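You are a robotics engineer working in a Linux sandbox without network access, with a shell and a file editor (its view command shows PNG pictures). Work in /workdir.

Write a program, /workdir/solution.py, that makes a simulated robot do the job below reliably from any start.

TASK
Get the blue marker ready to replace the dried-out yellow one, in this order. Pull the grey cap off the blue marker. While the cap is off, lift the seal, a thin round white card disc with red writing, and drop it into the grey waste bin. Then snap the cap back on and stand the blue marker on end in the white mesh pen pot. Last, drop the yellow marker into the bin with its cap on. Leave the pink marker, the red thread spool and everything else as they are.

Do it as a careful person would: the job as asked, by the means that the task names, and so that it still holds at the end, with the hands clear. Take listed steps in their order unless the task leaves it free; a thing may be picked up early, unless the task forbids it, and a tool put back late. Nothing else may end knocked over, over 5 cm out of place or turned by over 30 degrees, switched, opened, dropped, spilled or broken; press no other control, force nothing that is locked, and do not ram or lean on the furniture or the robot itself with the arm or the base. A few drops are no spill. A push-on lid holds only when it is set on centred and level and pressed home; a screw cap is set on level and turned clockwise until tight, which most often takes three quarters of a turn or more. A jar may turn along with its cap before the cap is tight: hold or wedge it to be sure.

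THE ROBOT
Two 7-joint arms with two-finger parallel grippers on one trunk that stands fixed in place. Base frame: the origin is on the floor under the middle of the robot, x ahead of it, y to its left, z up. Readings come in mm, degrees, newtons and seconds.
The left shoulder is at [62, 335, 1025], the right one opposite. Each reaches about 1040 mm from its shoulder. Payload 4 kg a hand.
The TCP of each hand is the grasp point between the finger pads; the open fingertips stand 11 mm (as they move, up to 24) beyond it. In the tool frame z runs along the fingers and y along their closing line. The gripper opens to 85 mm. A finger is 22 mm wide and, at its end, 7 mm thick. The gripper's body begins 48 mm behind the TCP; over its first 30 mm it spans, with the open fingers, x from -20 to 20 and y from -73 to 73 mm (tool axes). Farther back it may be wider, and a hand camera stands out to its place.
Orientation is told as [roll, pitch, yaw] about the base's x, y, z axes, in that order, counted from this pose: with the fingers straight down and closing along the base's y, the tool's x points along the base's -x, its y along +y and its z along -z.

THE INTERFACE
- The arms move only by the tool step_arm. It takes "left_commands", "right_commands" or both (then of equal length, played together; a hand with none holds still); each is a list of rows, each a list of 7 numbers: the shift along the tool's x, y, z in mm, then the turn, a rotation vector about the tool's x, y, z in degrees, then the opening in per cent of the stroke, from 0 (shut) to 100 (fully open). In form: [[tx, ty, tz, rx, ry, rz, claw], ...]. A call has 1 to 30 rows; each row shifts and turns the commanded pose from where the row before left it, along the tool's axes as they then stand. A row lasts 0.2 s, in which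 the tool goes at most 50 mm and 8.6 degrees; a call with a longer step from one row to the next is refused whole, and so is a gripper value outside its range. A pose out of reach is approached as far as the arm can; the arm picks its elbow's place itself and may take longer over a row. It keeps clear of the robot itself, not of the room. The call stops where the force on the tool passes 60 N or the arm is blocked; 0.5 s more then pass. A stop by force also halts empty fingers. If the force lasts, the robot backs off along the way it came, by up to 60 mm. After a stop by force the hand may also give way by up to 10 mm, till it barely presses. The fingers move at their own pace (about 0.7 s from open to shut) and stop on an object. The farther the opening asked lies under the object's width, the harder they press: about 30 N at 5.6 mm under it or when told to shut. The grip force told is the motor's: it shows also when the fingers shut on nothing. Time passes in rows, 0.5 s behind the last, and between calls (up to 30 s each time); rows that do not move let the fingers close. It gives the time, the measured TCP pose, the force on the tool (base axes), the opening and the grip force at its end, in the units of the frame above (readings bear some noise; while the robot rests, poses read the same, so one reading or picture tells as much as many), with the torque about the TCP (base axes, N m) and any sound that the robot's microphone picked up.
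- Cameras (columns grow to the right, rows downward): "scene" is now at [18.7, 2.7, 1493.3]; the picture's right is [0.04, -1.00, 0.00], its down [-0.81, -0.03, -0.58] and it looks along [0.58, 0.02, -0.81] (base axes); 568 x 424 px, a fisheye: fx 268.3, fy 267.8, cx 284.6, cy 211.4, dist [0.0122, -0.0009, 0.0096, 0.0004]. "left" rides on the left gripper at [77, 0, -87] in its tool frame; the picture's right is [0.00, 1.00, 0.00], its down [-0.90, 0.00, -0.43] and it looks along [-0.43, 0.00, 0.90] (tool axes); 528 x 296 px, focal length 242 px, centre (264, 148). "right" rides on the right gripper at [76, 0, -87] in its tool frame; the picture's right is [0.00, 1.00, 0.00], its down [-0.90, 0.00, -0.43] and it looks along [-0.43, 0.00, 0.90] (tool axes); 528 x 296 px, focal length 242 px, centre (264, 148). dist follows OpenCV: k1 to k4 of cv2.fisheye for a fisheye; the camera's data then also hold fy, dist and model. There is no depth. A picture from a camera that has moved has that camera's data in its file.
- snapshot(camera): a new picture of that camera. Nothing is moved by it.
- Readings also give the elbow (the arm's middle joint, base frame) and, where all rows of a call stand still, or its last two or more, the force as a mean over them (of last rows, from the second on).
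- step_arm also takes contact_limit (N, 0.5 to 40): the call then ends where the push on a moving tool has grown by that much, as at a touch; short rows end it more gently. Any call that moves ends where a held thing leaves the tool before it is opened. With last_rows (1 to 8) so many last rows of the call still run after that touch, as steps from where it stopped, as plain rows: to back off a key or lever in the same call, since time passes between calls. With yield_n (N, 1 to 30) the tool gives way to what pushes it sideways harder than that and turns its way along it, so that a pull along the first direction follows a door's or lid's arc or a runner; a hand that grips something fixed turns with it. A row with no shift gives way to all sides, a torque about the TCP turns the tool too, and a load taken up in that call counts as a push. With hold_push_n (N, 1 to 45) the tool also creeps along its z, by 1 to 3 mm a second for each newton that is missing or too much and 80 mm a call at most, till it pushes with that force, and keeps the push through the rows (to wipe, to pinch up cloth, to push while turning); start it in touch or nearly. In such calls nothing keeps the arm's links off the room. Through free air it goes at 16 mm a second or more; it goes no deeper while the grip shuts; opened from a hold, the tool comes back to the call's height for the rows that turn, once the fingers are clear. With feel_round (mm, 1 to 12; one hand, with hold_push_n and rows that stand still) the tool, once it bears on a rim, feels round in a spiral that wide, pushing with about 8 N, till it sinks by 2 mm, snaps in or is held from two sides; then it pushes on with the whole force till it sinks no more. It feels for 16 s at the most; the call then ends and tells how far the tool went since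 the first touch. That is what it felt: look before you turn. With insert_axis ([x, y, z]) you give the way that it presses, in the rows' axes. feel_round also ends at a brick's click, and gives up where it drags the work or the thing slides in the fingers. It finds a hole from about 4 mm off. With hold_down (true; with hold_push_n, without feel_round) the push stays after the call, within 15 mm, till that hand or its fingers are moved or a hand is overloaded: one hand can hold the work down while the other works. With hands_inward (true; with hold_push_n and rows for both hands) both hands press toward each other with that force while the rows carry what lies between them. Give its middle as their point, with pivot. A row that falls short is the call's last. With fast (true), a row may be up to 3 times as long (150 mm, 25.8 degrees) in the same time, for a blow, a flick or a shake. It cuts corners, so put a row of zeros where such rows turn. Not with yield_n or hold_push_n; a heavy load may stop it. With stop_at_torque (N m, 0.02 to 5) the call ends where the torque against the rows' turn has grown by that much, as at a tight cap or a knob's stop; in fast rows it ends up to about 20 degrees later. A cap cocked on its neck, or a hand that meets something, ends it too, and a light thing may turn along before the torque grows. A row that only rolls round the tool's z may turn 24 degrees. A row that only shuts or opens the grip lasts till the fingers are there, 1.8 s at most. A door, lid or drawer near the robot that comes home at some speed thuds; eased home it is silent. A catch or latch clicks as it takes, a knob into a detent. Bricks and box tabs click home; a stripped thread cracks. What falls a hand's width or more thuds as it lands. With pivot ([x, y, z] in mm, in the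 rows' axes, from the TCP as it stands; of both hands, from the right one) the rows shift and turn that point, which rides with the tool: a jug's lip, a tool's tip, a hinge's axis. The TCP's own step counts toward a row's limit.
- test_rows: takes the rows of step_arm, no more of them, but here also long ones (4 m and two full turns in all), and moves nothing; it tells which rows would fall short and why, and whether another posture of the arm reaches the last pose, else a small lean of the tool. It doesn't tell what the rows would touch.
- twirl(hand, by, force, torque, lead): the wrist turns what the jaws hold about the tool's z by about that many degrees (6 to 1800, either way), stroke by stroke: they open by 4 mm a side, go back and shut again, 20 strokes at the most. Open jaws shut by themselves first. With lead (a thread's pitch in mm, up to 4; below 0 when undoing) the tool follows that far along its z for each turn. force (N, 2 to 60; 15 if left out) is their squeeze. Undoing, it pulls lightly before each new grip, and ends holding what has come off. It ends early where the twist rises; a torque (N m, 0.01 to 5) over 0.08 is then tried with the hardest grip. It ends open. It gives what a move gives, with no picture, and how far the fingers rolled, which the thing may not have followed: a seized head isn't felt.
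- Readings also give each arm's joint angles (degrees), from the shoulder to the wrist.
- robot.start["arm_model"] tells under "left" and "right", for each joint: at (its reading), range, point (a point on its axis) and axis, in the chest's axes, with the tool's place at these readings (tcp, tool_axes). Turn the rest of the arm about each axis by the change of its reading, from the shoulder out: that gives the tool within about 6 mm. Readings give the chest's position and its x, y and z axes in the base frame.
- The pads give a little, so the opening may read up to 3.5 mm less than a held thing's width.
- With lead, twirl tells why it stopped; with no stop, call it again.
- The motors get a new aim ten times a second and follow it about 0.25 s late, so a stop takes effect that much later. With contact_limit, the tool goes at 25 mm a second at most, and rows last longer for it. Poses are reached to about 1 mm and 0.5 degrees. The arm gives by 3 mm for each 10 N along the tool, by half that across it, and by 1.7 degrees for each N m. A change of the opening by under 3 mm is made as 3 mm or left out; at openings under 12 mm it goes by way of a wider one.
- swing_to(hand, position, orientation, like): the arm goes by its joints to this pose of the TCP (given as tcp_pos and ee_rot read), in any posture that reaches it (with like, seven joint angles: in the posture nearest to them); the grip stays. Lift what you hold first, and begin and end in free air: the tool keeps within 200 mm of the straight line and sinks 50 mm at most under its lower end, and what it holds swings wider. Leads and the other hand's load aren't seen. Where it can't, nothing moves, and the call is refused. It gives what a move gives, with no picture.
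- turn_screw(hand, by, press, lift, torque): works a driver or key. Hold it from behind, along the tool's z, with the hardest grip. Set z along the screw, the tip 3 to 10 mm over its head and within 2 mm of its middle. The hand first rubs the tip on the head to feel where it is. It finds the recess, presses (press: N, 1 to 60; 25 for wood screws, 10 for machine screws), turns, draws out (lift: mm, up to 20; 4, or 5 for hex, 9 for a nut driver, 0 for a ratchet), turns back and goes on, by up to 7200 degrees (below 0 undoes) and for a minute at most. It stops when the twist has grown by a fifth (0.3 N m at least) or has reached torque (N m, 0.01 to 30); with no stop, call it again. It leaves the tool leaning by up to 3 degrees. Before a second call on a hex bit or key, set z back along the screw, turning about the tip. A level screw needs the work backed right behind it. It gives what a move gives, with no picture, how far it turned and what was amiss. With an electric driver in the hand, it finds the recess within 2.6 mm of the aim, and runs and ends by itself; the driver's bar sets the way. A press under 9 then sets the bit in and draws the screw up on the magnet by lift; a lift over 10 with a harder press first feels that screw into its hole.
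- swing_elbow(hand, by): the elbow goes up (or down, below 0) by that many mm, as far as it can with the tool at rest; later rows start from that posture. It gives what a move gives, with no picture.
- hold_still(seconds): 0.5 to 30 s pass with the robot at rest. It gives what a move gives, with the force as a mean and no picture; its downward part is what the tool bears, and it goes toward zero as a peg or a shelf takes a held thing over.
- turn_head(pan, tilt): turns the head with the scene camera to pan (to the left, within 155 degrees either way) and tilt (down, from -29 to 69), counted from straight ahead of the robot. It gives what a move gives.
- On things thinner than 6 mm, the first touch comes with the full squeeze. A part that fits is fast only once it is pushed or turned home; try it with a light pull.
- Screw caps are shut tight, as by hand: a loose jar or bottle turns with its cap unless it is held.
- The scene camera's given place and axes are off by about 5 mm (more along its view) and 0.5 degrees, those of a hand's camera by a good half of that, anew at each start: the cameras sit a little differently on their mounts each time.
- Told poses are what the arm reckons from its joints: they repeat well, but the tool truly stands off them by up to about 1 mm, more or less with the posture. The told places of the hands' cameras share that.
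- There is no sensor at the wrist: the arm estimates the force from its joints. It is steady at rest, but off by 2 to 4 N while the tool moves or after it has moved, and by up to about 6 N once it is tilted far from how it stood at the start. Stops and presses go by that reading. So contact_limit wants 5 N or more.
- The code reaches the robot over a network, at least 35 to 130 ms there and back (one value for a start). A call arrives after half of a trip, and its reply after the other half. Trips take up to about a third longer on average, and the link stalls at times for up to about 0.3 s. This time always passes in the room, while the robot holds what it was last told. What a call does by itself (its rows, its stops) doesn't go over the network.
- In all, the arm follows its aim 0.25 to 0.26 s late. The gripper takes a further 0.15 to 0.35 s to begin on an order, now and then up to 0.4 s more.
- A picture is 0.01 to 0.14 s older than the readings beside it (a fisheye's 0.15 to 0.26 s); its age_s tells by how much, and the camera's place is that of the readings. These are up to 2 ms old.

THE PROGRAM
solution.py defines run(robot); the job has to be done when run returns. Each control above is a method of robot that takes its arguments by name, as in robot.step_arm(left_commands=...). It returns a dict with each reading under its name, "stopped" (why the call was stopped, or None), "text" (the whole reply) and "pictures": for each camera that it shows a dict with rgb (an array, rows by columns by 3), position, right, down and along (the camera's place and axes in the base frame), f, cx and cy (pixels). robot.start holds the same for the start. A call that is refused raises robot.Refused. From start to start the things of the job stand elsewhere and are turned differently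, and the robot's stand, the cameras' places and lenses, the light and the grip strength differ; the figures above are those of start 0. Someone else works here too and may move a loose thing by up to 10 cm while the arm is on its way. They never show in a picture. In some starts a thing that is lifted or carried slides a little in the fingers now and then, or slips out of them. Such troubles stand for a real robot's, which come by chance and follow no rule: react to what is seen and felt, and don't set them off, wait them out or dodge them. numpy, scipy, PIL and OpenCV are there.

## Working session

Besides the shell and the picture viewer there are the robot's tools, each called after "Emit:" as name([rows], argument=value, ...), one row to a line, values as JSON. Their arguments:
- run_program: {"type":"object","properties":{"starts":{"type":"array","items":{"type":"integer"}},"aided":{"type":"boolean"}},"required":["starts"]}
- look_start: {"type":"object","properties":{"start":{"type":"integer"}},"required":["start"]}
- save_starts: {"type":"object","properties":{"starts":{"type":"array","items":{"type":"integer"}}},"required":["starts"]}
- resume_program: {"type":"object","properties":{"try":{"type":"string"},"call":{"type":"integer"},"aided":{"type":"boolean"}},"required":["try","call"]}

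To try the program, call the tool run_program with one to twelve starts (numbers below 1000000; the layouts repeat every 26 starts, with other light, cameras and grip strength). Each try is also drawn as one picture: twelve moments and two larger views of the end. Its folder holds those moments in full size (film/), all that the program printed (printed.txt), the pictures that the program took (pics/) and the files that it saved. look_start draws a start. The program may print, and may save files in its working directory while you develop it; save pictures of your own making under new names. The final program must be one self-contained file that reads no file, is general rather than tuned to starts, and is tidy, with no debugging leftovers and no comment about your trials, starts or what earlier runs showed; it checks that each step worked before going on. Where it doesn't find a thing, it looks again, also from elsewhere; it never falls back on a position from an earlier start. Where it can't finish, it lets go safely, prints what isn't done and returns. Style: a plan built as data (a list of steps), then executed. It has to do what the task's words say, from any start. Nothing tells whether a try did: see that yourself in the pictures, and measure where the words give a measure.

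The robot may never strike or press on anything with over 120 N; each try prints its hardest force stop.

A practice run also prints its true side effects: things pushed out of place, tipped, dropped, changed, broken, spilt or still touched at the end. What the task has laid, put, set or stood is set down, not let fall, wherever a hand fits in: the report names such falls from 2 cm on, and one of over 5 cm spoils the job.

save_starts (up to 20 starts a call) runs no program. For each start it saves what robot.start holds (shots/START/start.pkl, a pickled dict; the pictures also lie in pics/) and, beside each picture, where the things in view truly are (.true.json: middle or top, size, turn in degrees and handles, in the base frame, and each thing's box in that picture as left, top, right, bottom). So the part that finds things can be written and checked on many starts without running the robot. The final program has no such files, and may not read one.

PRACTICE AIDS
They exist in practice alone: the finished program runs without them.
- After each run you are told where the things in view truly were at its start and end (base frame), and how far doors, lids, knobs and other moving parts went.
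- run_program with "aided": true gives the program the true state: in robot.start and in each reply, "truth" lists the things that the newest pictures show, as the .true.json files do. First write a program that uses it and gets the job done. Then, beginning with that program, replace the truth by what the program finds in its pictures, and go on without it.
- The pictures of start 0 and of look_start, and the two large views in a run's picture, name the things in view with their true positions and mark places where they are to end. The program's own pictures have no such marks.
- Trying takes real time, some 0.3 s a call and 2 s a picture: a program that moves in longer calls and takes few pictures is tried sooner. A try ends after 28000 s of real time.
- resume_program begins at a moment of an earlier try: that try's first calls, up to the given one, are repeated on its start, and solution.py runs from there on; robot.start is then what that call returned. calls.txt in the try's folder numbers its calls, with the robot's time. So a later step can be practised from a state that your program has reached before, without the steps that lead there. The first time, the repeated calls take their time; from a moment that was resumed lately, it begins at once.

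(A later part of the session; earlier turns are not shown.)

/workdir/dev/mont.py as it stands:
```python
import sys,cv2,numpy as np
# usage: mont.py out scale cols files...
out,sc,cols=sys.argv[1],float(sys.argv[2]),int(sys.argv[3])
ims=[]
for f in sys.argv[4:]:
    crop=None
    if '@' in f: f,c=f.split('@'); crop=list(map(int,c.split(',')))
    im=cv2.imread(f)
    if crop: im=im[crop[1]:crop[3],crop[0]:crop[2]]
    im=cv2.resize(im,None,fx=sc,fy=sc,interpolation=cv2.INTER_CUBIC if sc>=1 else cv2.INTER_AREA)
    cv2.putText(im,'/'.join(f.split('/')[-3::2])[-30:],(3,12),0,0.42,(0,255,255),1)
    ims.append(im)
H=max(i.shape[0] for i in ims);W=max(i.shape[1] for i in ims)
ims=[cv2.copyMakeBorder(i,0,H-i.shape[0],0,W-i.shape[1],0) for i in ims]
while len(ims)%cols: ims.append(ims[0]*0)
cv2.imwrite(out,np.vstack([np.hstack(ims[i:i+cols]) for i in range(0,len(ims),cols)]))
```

Emit:
run_program(starts=[714,715,716,718,719,720,722,723,724,725,726,727], aided=false)

```text
start 714: the program ran to its end; ended at 152 s after 127 calls; force stops 0; side effects: none; picture: runs/053_start714/film.png
truly, at the start (base frame, mm): marker middle [600.0, -102.0, 768.0], turned -90.0 degrees; round greeting topper middle [600.0, 40.0, 803.0], turned -90.0 degrees; pen pot top [588.0, -411.0, 764.0], turned -15.0 degrees; marker middle [580.0, 138.0, 768.0], turned -90.0 degrees; waste bin middle [529.0, 345.0, 895.0], turned -95.0 degrees
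truly, at the end (base frame, mm): marker middle [590.0, -412.0, 829.0], turned 103.0 degrees; round greeting topper middle [532.0, 370.0, 764.0], turned -100.0 degrees; bin top [529.0, 345.0, 764.0], turned -95.0 degrees; pen pot top [588.0, -411.0, 764.0], turned -15.0 degrees; marker middle [573.0, 344.0, 772.0], turned -11.0 degrees; marker cap middle [590.0, -412.0, 886.0], turned 102.0 degrees; waste bin middle [529.0, 345.0, 895.0], turned -95.0 degrees; pen pot middle [588.0, -411.0, 809.0], turned -15.0 degrees
truly, parts that move: gift box lip turns from 0 (shut) to 36 (open) degrees: -0 at the start, -0 to -0 on the way, -0 at the end; tapered flap turns from 90 (shut) to -2 (open) degrees: -2 at the start, -2 to -2 on the way, -2 at the end; gift box side turns from 0 (shut) to 10 (open) degrees: 0 at the start, 0 to 0 on the way, 0 at the end; square flap turns from 90 (shut) to 6 (open) degrees: 6 at the start, 6 to 6 on the way, 6 at the end; rhinestone pack end turns from -30 (shut) to 30 (open) degrees: 16.5 at the start, 16.5 to 16.5 on the way, 16.5 at the end; gift box lip turns from 0 (shut) to 36 (open) degrees: -0 at the start, -0 to -0 on the way, -0 at the end; gift box lip turns from 0 (shut) to 36 (open) degrees: -0 at the start, -0 to -0 on the way, -0 at the end; card blank front turns from 0 (shut) to 150 (open) degrees: 30 at the start, 30 to 30 on the way, 30 at the end
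The job is done.

start 715: the program ran to its end; ended at 215 s after 186 calls; force stops 0; side effects: none; picture: runs/053_start715/film.png
truly, at the start (base frame, mm): marker middle [600.0, -152.0, 768.0], turned -90.0 degrees; round greeting topper middle [600.0, -10.0, 803.0], turned -90.0 degrees; pen pot top [502.0, -540.0, 764.0], turned -93.0 degrees; marker middle [580.0, 88.0, 768.0], turned -90.0 degrees
truly, at the end (base frame, mm): marker middle [503.0, -541.0, 829.0], turned 85.0 degrees; round greeting topper middle [516.0, 374.0, 764.0], turned 29.0 degrees; bin top [538.0, 381.0, 764.0], turned -32.0 degrees; pen pot top [502.0, -540.0, 764.0], turned -93.0 degrees; marker middle [546.0, 380.0, 772.0], turned -75.0 degrees; marker cap middle [503.0, -541.0, 886.0], turned 85.0 degrees; waste bin middle [538.0, 381.0, 895.0], turned -32.0 degrees; pen pot middle [502.0, -540.0, 809.0], turned -93.0 degrees
truly, parts that move: gift box lip turns from 0 (shut) to 36 (open) degrees: -0 at the start, -0 to -0 on the way, -0 at the end; tapered flap turns from 90 (shut) to -2 (open) degrees: -2 at the start, -2 to -2 on the way, -2 at the end; gift box side turns from 0 (shut) to 10 (open) degrees: 0 at the start, 0 to 0 on the way, 0 at the end; square flap turns from 90 (shut) to 6 (open) degrees: 6 at the start, 6 to 6 on the way, 6 at the end; rhinestone pack end turns from -30 (shut) to 30 (open) degrees: 16.5 at the start, 16.5 to 16.5 on the way, 16.5 at the end; gift box lip turns from 0 (shut) to 36 (open) degrees: -0 at the start, -0 to -0 on the way, -0 at the end; card blank front turns from 0 (shut) to 150 (open) degrees: 30 at the start, 30 to 30 on the way, 30 at the end
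Could not drop the seal into the bin: stopped in row 6 (left hand): the held thing left the tool; the commanded pose is now the measured one.
The job is done.

start 716: the program ran to its end; ended at 150 s after 125 calls; force stops 0; side effects: none; picture: runs/053_start716/film.png
truly, at the start (base frame, mm): marker middle [600.0, -152.0, 768.0], turned -90.0 degrees; round greeting topper middle [600.0, -10.0, 803.0], turned -90.0 degrees; pen pot top [494.0, -533.0, 764.0], turned 152.0 degrees; marker middle [580.0, 88.0, 768.0], turned -90.0 degrees
truly, at the end (base frame, mm): marker middle [494.0, -533.0, 829.0], turned 85.0 degrees; round greeting topper middle [545.0, 374.0, 764.0], turned -104.0 degrees; bin top [539.0, 346.0, 764.0], turned 17.0 degrees; pen pot top [494.0, -533.0, 764.0], turned 152.0 degrees; marker middle [589.0, 344.0, 772.0], turned 178.0 degrees; marker cap middle [494.0, -533.0, 886.0], turned 86.0 degrees; waste bin middle [539.0, 346.0, 895.0], turned 17.0 degrees; pen pot middle [494.0, -533.0, 809.0], turned 152.0 degrees
truly, parts that move: gift box lip turns from 0 (shut) to 36 (open) degrees: -0 at the start, -0 to -0 on the way, -0 at the end; tapered flap turns from 90 (shut) to -2 (open) degrees: -2 at the start, -2 to -2 on the way, -2 at the end; gift box side turns from 0 (shut) to 10 (open) degrees: 0 at the start, 0 to 0 on the way, 0 at the end; square flap turns from 90 (shut) to 6 (open) degrees: 6 at the start, 6 to 6 on the way, 6 at the end; rhinestone pack end turns from -30 (shut) to 30 (open) degrees: 16.5 at the start, 16.5 to 16.5 on the way, 16.5 at the end; gift box lip turns from 0 (shut) to 36 (open) degrees: -0 at the start, -0 to -0 on the way, -0 at the end; card blank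 front turns from 0 (shut) to 150 (open) degrees: 30 at the start, 30 to 30 on the way, 30 at the end
The job is done.

start 718: the program ran to its end; ended at 142 s after 131 calls; force stops 0; side effects: none; picture: runs/053_start718/film.png
truly, at the start (base frame, mm): marker middle [600.0, -202.0, 768.0], turned -90.0 degrees; round greeting topper middle [600.0, -60.0, 803.0], turned -90.0 degrees; pen pot top [670.0, -436.0, 764.0], turned 163.0 degrees; marker middle [580.0, 38.0, 768.0], turned -90.0 degrees; waste bin middle [560.0, 250.0, 895.0], turned -90.0 degrees
truly, at the end (base frame, mm): marker middle [670.0, -436.0, 829.0], turned 101.0 degrees; round greeting topper middle [563.0, 273.0, 764.0], turned -110.0 degrees; bin top [560.0, 250.0, 764.0], turned -90.0 degrees; pen pot top [670.0, -436.0, 764.0], turned 163.0 degrees; marker middle [544.0, 255.0, 772.0], turned 170.0 degrees; marker cap middle [670.0, -436.0, 886.0], turned 101.0 degrees; waste bin middle [560.0, 250.0, 895.0], turned -90.0 degrees; pen pot middle [670.0, -436.0, 809.0], turned 163.0 degrees
truly, parts that move: gift box lip turns from 0 (shut) to 36 (open) degrees: -0 at the start, -0 to -0 on the way, -0 at the end; tapered flap turns from 90 (shut) to -2 (open) degrees: -2 at the start, -2 to -2 on the way, -2 at the end; gift box side turns from 0 (shut) to 10 (open) degrees: 0 at the start, 0 to 0 on the way, 0 at the end; square flap turns from 90 (shut) to 6 (open) degrees: 6 at the start, 6 to 6 on the way, 6 at the end; rhinestone pack end turns from -30 (shut) to 30 (open) degrees: 16.5 at the start, 16.5 to 16.5 on the way, 16.5 at the end; gift box lip turns from 0 (shut) to 36 (open) degrees: -0 at the start, -0 to -0 on the way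, -0 at the end; gift box lip turns from 0 (shut) to 36 (open) degrees: -0 at the start, -0 to -0 on the way, -0 at the end
The job is done.

start 719: the program ran to its end; ended at 142 s after 127 calls; force stops 0; side effects: none; picture: runs/053_start719/film.png
truly, at the start (base frame, mm): marker middle [650.0, -202.0, 768.0], turned -90.0 degrees; round greeting topper middle [650.0, -60.0, 803.0], turned -90.0 degrees; pen pot top [592.0, -458.0, 764.0], turned -112.0 degrees; marker middle [630.0, 38.0, 768.0], turned -90.0 degrees; waste bin middle [581.0, 261.0, 895.0], turned 95.0 degrees
truly, at the end (base frame, mm): marker middle [593.0, -459.0, 829.0], turned 96.0 degrees; round greeting topper middle [571.0, 283.0, 764.0], turned -110.0 degrees; bin top [581.0, 261.0, 764.0], turned 95.0 degrees; pen pot top [592.0, -458.0, 764.0], turned -112.0 degrees; marker middle [603.0, 257.0, 772.0], turned -9.0 degrees; marker cap middle [593.0, -459.0, 886.0], turned 96.0 degrees; waste bin middle [581.0, 261.0, 895.0], turned 95.0 degrees; pen pot middle [592.0, -458.0, 809.0], turned -112.0 degrees
truly, parts that move: gift box lip turns from 0 (shut) to 36 (open) degrees: -0 at the start, -0 to -0 on the way, -0 at the end; tapered flap turns from 90 (shut) to -2 (open) degrees: -2 at the start, -2 to -2 on the way, -2 at the end; gift box side turns from 0 (shut) to 10 (open) degrees: 0 at the start, 0 to 0 on the way, 0 at the end; square flap turns from 90 (shut) to 6 (open) degrees: 6 at the start, 6 to 6 on the way, 6 at the end; rhinestone pack end turns from -30 (shut) to 30 (open) degrees: 16.5 at the start, 16.5 to 16.5 on the way, 16.5 at the end; gift box lip turns from 0 (shut) to 36 (open) degrees: -0 at the start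, -0 to -0 on the way, -0 at the end; gift box lip turns from 0 (shut) to 36 (open) degrees: -0 at the start, -0 to -0 on the way, -0 at the end; card blank front turns from 0 (shut) to 150 (open) degrees: 30 at the start, 30 to 30 on the way, 30 at the end
The job is done.

start 720: the program ran to its end; ended at 146 s after 127 calls; force stops 0; side effects: none; picture: runs/053_start720/film.png
truly, at the start (base frame, mm): marker middle [550.0, -152.0, 768.0], turned -90.0 degrees; round greeting topper middle [550.0, -10.0, 803.0], turned -90.0 degrees; pen pot top [500.0, -533.0, 764.0], turned -116.0 degrees; marker middle [530.0, 88.0, 768.0], turned -90.0 degrees; waste bin middle [521.0, 325.0, 895.0], turned -96.0 degrees
truly, at the end (base frame, mm): marker middle [501.0, -530.0, 829.0], turned 86.0 degrees; round greeting topper middle [525.0, 350.0, 764.0], turned -106.0 degrees; bin top [521.0, 325.0, 764.0], turned -96.0 degrees; pen pot top [500.0, -533.0, 764.0], turned -116.0 degrees; marker middle [554.0, 324.0, 772.0], turned 177.0 degrees; marker cap middle [501.0, -530.0, 886.0], turned 86.0 degrees; waste bin middle [521.0, 325.0, 895.0], turned -96.0 degrees; pen pot middle [500.0, -533.0, 809.0], turned -116.0 degrees
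truly, parts that move: gift box lip turns from 0 (shut) to 36 (open) degrees: -0 at the start, -0 to -0 on the way, -0 at the end; tapered flap turns from 90 (shut) to -2 (open) degrees: -2 at the start, -2 to -2 on the way, -2 at the end; gift box side turns from 0 (shut) to 10 (open) degrees: 0 at the start, 0 to 0 on the way, 0 at the end; square flap turns from 90 (shut) to 6 (open) degrees: 6 at the start, 6 to 6 on the way, 6 at the end; rhinestone pack end turns from -30 (shut) to 30 (open) degrees: 16.5 at the start, 16.5 to 16.5 on the way, 16.5 at the end; gift box lip turns from 0 (shut) to 36 (open) degrees: -0 at the start, -0 to -0 on the way, -0 at the end; gift box lip turns from 0 (shut) to 36 (open) degrees: -0 at the start, -0 to -0 on the way, -0 at the end
The job is done.

start 722: the program ran to its end; ended at 167 s after 146 calls; force stops 0; side effects: none; picture: runs/053_start722/film.png
truly, at the start (base frame, mm): marker middle [600.0, -102.0, 768.0], turned -90.0 degrees; round greeting topper middle [600.0, 40.0, 803.0], turned -90.0 degrees; pen pot top [628.0, -320.0, 764.0], turned 121.0 degrees; marker middle [580.0, 138.0, 768.0], turned -90.0 degrees
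truly, at the end (base frame, mm): marker middle [628.0, -322.0, 829.0], turned 112.0 degrees; round greeting topper middle [540.0, 417.0, 764.0], turned -70.0 degrees; bin top [568.0, 402.0, 764.0], turned 86.0 degrees; pen pot top [628.0, -320.0, 764.0], turned 121.0 degrees; marker middle [592.0, 399.0, 772.0], turned -8.0 degrees; marker cap middle [628.0, -322.0, 886.0], turned 112.0 degrees; waste bin middle [568.0, 402.0, 895.0], turned 86.0 degrees; pen pot middle [628.0, -320.0, 809.0], turned 121.0 degrees
truly, parts that move: gift box lip turns from 0 (shut) to 36 (open) degrees: -0 at the start, -0 to -0 on the way, -0 at the end; tapered flap turns from 90 (shut) to -2 (open) degrees: -2 at the start, -2 to -2 on the way, -2 at the end; square flap turns from 90 (shut) to 6 (open) degrees: 6 at the start, 6 to 6 on the way, 6 at the end; gift box side turns from 0 (shut) to 10 (open) degrees: 0 at the start, 0 to 0 on the way, 0 at the end; gift box lip turns from 0 (shut) to 36 (open) degrees: -0 at the start, -0 to -0 on the way, -0 at the end; rhinestone pack end turns from -30 (shut) to 30 (open) degrees: 16.5 at the start, 16.5 to 16.5 on the way, 16.5 at the end; gift box lip turns from 0 (shut) to 36 (open) degrees: -0 at the start, -0 to -0 on the way, -0 at the end; card blank front turns from 0 (shut) to 150 (open) degrees: 30 at the start, 30 to 30 on the way, 30 at the end
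The job is done.

start 723: the program ran to its end; ended at 138 s after 125 calls; force stops 0; side effects: none; picture: runs/053_start723/film.png
truly, at the start (base frame, mm): marker middle [650.0, -152.0, 768.0], turned -90.0 degrees; round greeting topper middle [650.0, -10.0, 803.0], turned -90.0 degrees; pen pot top [543.0, -477.0, 764.0], turned 162.0 degrees; marker middle [630.0, 88.0, 768.0], turned -90.0 degrees
truly, at the end (base frame, mm): marker middle [545.0, -474.0, 829.0], turned 93.0 degrees; round greeting topper middle [595.0, 320.0, 764.0], turned -108.0 degrees; bin top [610.0, 300.0, 764.0], turned -90.0 degrees; pen pot top [543.0, -477.0, 764.0], turned 162.0 degrees; marker middle [561.0, 294.0, 772.0], turned 7.0 degrees; marker cap middle [545.0, -474.0, 886.0], turned 94.0 degrees; waste bin middle [610.0, 300.0, 895.0], turned -90.0 degrees; pen pot middle [543.0, -477.0, 809.0], turned 162.0 degrees
truly, parts that move: gift box lip turns from 0 (shut) to 36 (open) degrees: -0 at the start, -0 to -0 on the way, -0 at the end; tapered flap turns from 90 (shut) to -2 (open) degrees: -2 at the start, -2 to -2 on the way, -2 at the end; gift box side turns from 0 (shut) to 10 (open) degrees: 0 at the start, 0 to 0 on the way, 0 at the end; square flap turns from 90 (shut) to 6 (open) degrees: 6 at the start, 6 to 6 on the way, 6 at the end; rhinestone pack end turns from -30 (shut) to 30 (open) degrees: 16.5 at the start, 16.5 to 16.5 on the way, 16.5 at the end; gift box lip turns from 0 (shut) to 36 (open) degrees: -0 at the start, -0 to -0 on the way, -0 at the end; gift box lip turns from 0 (shut) to 36 (open) degrees: -0 at the start, -0 to -0 on the way, -0 at the end; card blank front turns from 0 (shut) to 150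 (open) degrees: 30 at the start, 30 to 30 on the way, 30 at the end
The job is done.

start 724: the program ran to its end; ended at 154 s after 127 calls; force stops 0; side effects: none; picture: runs/053_start724/film.png
truly, at the start (base frame, mm): marker middle [650.0, -152.0, 768.0], turned -90.0 degrees; round greeting topper middle [650.0, -10.0, 803.0], turned -90.0 degrees; pen pot top [539.0, -407.0, 764.0], turned 145.0 degrees; marker middle [630.0, 88.0, 768.0], turned -90.0 degrees; waste bin middle [575.0, 297.0, 895.0], turned -90.0 degrees
truly, at the end (base frame, mm): marker middle [541.0, -410.0, 829.0], turned 101.0 degrees; round greeting topper middle [555.0, 319.0, 764.0], turned -106.0 degrees; bin top [575.0, 297.0, 764.0], turned -90.0 degrees; pen pot top [539.0, -407.0, 764.0], turned 145.0 degrees; marker middle [580.0, 296.0, 772.0], turned -98.0 degrees; marker cap middle [541.0, -410.0, 886.0], turned 102.0 degrees; waste bin middle [575.0, 297.0, 895.0], turned -90.0 degrees; pen pot middle [539.0, -407.0, 809.0], turned 145.0 degrees
truly, parts that move: gift box lip turns from 0 (shut) to 36 (open) degrees: -0 at the start, -0 to -0 on the way, -0 at the end; tapered flap turns from 90 (shut) to -2 (open) degrees: -2 at the start, -2 to -2 on the way, -2 at the end; gift box side turns from 0 (shut) to 10 (open) degrees: 0 at the start, 0 to 0 on the way, 0 at the end; square flap turns from 90 (shut) to 6 (open) degrees: 6 at the start, 6 to 6 on the way, 6 at the end; rhinestone pack end turns from -30 (shut) to 30 (open) degrees: 16.5 at the start, 16.5 to 16.5 on the way, 16.5 at the end; gift box lip turns from 0 (shut) to 36 (open) degrees: -0 at the start, -0 to -0 on the way, -0 at the end; gift box lip turns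 from 0 (shut) to 36 (open) degrees: -0 at the start, -0 to -0 on the way, -0 at the end; card blank front turns from 0 (shut) to 150 (open) degrees: 30 at the start, 30 to 30 on the way, 30 at the end
The job is done.

start 725: the program ran to its end; ended at 209 s after 167 calls; force stops 0; side effects: none; picture: runs/053_start725/film.png
truly, at the start (base frame, mm): marker middle [600.0, -152.0, 768.0], turned -90.0 degrees; round greeting topper middle [600.0, -10.0, 803.0], turned -90.0 degrees; pen pot top [621.0, -393.0, 764.0], turned -179.0 degrees; marker middle [580.0, 88.0, 768.0], turned -90.0 degrees
truly, at the end (base frame, mm): marker middle [618.0, -392.0, 829.0], turned 103.0 degrees; round greeting topper middle [539.0, 350.0, 764.0], turned -60.0 degrees; bin top [567.0, 333.0, 764.0], turned 92.0 degrees; marker middle [517.0, 325.0, 772.0], turned 11.0 degrees; marker cap middle [618.0, -392.0, 886.0], turned 103.0 degrees; waste bin middle [567.0, 333.0, 895.0], turned 92.0 degrees; pen pot middle [621.0, -393.0, 809.0], turned -179.0 degrees
truly, parts that move: gift box lip turns from 0 (shut) to 36 (open) degrees: -0 at the start, -0 to -0 on the way, -0 at the end; tapered flap turns from 90 (shut) to -2 (open) degrees: -2 at the start, -2 to -2 on the way, -2 at the end; square flap turns from 90 (shut) to 6 (open) degrees: 6 at the start, 6 to 6 on the way, 6 at the end; gift box side turns from 0 (shut) to 10 (open) degrees: 0 at the start, 0 to 0 on the way, 0 at the end; rhinestone pack end turns from -30 (shut) to 30 (open) degrees: 16.5 at the start, 16.5 to 16.5 on the way, 16.5 at the end; gift box lip turns from 0 (shut) to 36 (open) degrees: -0 at the start, -0 to -0 on the way, -0 at the end; gift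 box lip turns from 0 (shut) to 36 (open) degrees: -0 at the start, -0 to -0 on the way, -0 at the end
The job is done.

start 726: the program ran to its end; ended at 171 s after 147 calls; force stops 0; side effects: none; picture: runs/053_start726/film.png
truly, at the start (base frame, mm): marker middle [600.0, -102.0, 768.0], turned -90.0 degrees; round greeting topper middle [600.0, 40.0, 803.0], turned -90.0 degrees; pen pot top [553.0, -303.0, 764.0], turned -103.0 degrees; marker middle [580.0, 138.0, 768.0], turned -90.0 degrees
truly, at the end (base frame, mm): marker middle [556.0, -306.0, 829.0], turned 114.0 degrees; round greeting topper middle [487.0, 475.0, 764.0], turned -91.0 degrees; bin top [528.0, 464.0, 764.0], turned 79.0 degrees; pen pot top [553.0, -303.0, 764.0], turned -103.0 degrees; marker middle [559.0, 487.0, 772.0], turned 112.0 degrees; marker cap middle [556.0, -306.0, 886.0], turned 114.0 degrees; waste bin middle [528.0, 464.0, 895.0], turned 79.0 degrees; pen pot middle [553.0, -303.0, 809.0], turned -103.0 degrees
truly, parts that move: gift box lip turns from 0 (shut) to 36 (open) degrees: -0 at the start, -0 to -0 on the way, -0 at the end; tapered flap turns from 90 (shut) to -2 (open) degrees: -2 at the start, -2 to -2 on the way, -2 at the end; gift box side turns from 0 (shut) to 10 (open) degrees: 0 at the start, 0 to 0 on the way, 0 at the end; square flap turns from 90 (shut) to 6 (open) degrees: 6 at the start, 6 to 6 on the way, 6 at the end; rhinestone pack end turns from -30 (shut) to 30 (open) degrees: 16.5 at the start, 16.5 to 16.5 on the way, 16.5 at the end; gift box lip turns from 0 (shut) to 36 (open) degrees: -0 at the start, -0 to -0 on the way, -0 at the end; gift box lip turns from 0 (shut) to 36 (open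) degrees: -0 at the start, -0 to -0 on the way, -0 at the end; card blank front turns from 0 (shut) to 150 (open) degrees: 30 at the start, 30 to 30 on the way, 30 at the end
The job is done.

start 727: the program ran to its end; ended at 180 s after 153 calls; force stops 0; side effects: none; picture: runs/053_start727/film.png
truly, at the start (base frame, mm): marker middle [650.0, -152.0, 768.0], turned -90.0 degrees; round greeting topper middle [650.0, -10.0, 803.0], turned -90.0 degrees; pen pot top [675.0, -340.0, 764.0], turned 73.0 degrees; marker middle [630.0, 88.0, 768.0], turned -90.0 degrees
truly, at the end (base frame, mm): marker middle [675.0, -343.0, 829.0], turned 109.0 degrees; round greeting topper middle [631.0, 327.0, 764.0], turned -92.0 degrees; bin top [626.0, 303.0, 764.0], turned 0.0 degrees; marker middle [632.0, 302.0, 772.0], turned -175.0 degrees; marker cap middle [675.0, -343.0, 886.0], turned 109.0 degrees; waste bin middle [626.0, 303.0, 895.0], turned 0.0 degrees; pen pot middle [675.0, -340.0, 809.0], turned 73.0 degrees
truly, parts that move: gift box lip turns from 0 (shut) to 36 (open) degrees: -0 at the start, -0 to -0 on the way, -0 at the end; tapered flap turns from 90 (shut) to -2 (open) degrees: -2 at the start, -2 to -2 on the way, -2 at the end; square flap turns from 90 (shut) to 6 (open) degrees: 6 at the start, 6 to 6 on the way, 6 at the end; gift box side turns from 0 (shut) to 10 (open) degrees: 0 at the start, 0 to 0 on the way, 0 at the end; gift box lip turns from 0 (shut) to 36 (open) degrees: -0 at the start, -0 to -0 on the way, -0 at the end; rhinestone pack end turns from -30 (shut) to 30 (open) degrees: 16.5 at the start, 16.5 to 16.5 on the way, 16.5 at the end; gift box lip turns from 0 (shut)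 to 36 (open) degrees: -0 at the start, -0 to -0 on the way, -0 at the end
The job is done.
```

```bash
cd /workdir/runs; F=""; for d in 052_start* 053_start*; do F="$F $(ls $d/pics/*right.png | tail -1)@130,0,400,200 $(ls $d/pics/*left.png | tail -1)@160,0,430,200"; done; python ../dev/mont.py /tmp/e.png 0.8 8 $F; md5sum ../solution.py 052_start702/solution.py 053_start727/solution.py; grep -nE "open\(|pickle|truth|import " ../solution.py | grep -v "\.open(\|def open"; cat 052_start*/printed.txt 053_start*/printed.txt | sort | uniq -c
```

```text
a4d482cf1a50dca05778231faa0eedf0  ../solution.py
a4d482cf1a50dca05778231faa0eedf0  052_start702/solution.py
a4d482cf1a50dca05778231faa0eedf0  053_start727/solution.py
10:import itertools
11:from collections import Counter
12:from dataclasses import dataclass
13:from functools import partial
15:import cv2
16:import numpy as np
17:from scipy.ndimage import map_coordinates
18:from scipy.spatial.transform import Rotation
      1 Could not drop the seal into the bin: stopped in row 6 (left hand): the held thing left the tool; the commanded pose is now the measured one.
      1 Could not stand the blue marker in the pen pot: stopped in row 5 (right hand): the held thing left the tool; the commanded pose is now the measured one.
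     24 The job is done.
```

View /tmp/e.png

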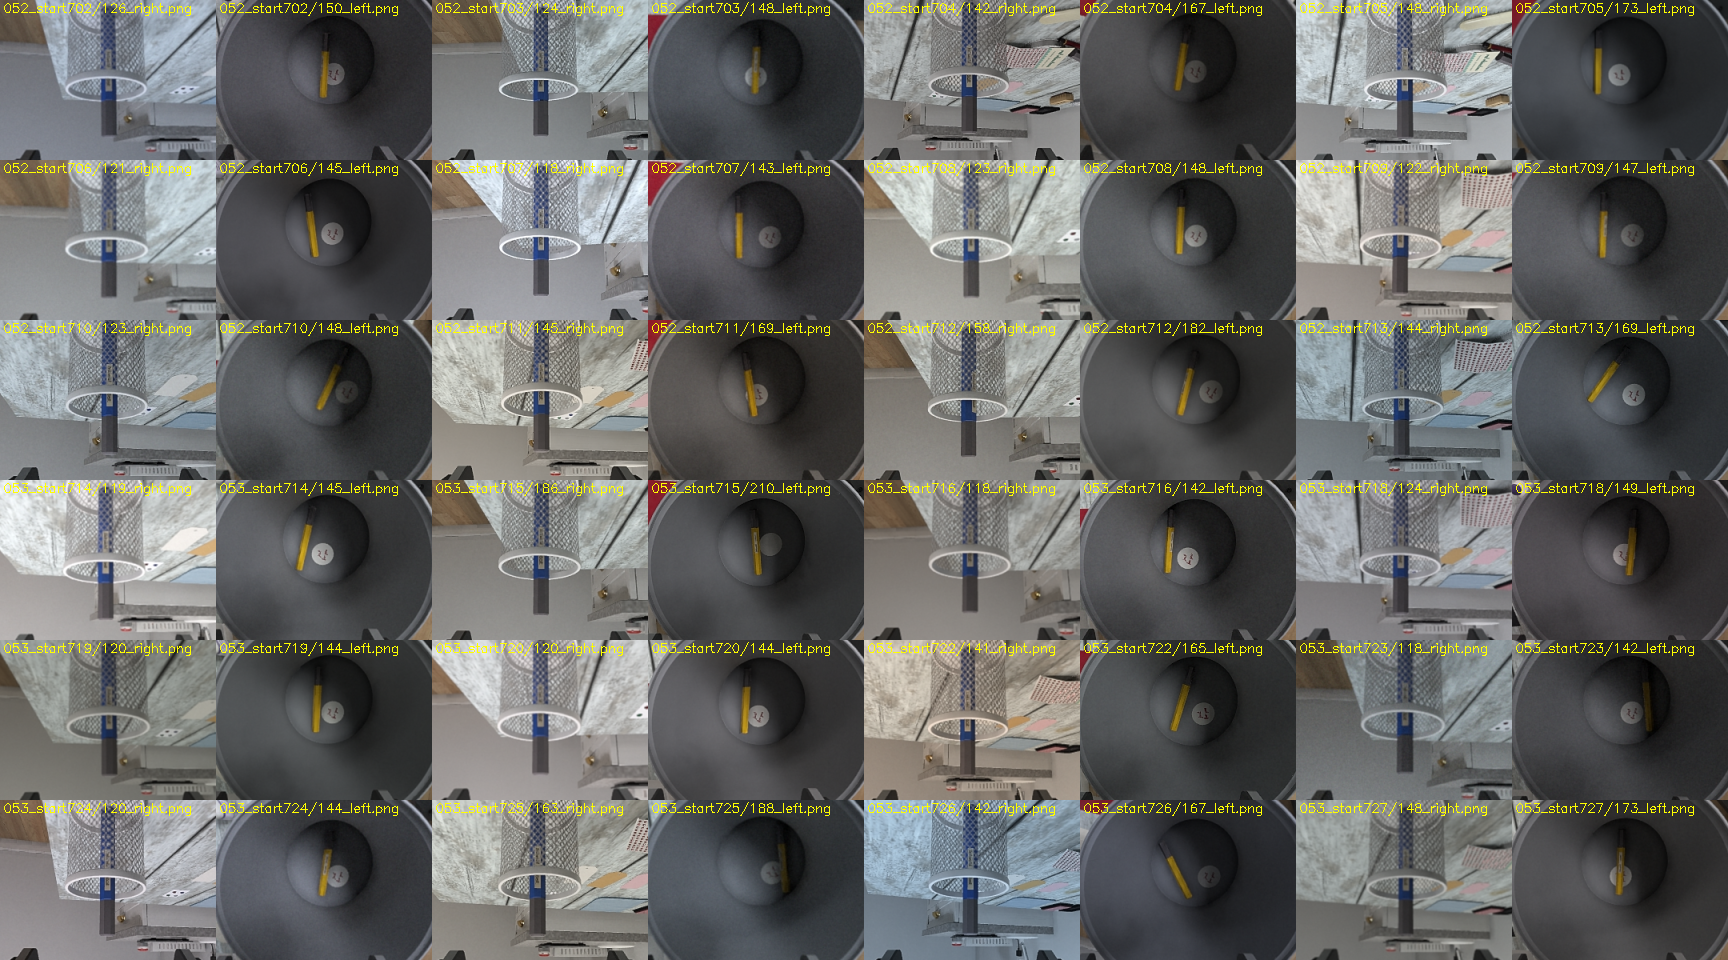

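View /workdir/runs/053_start715/film.png

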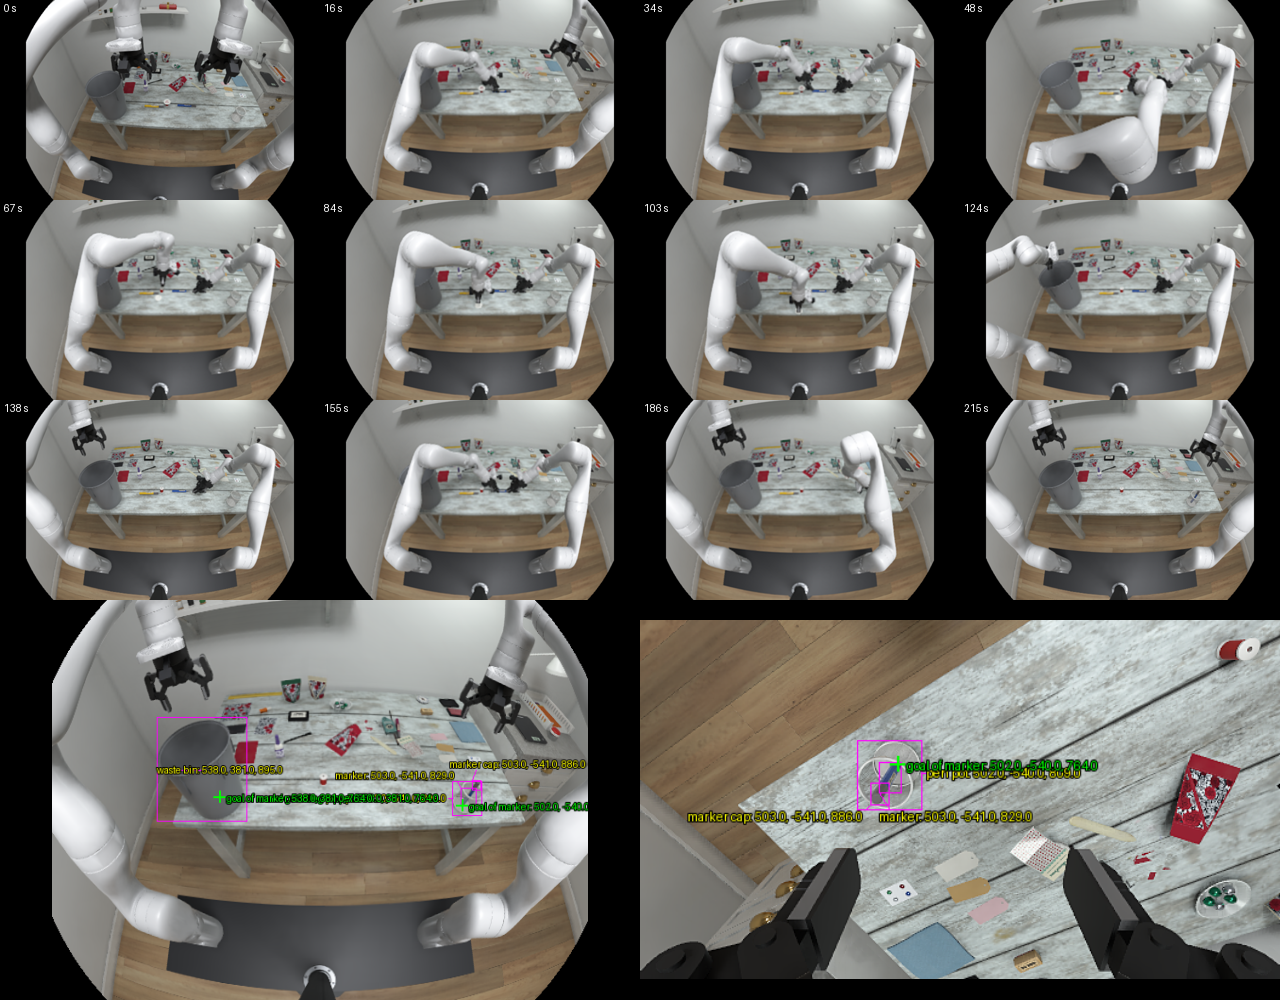

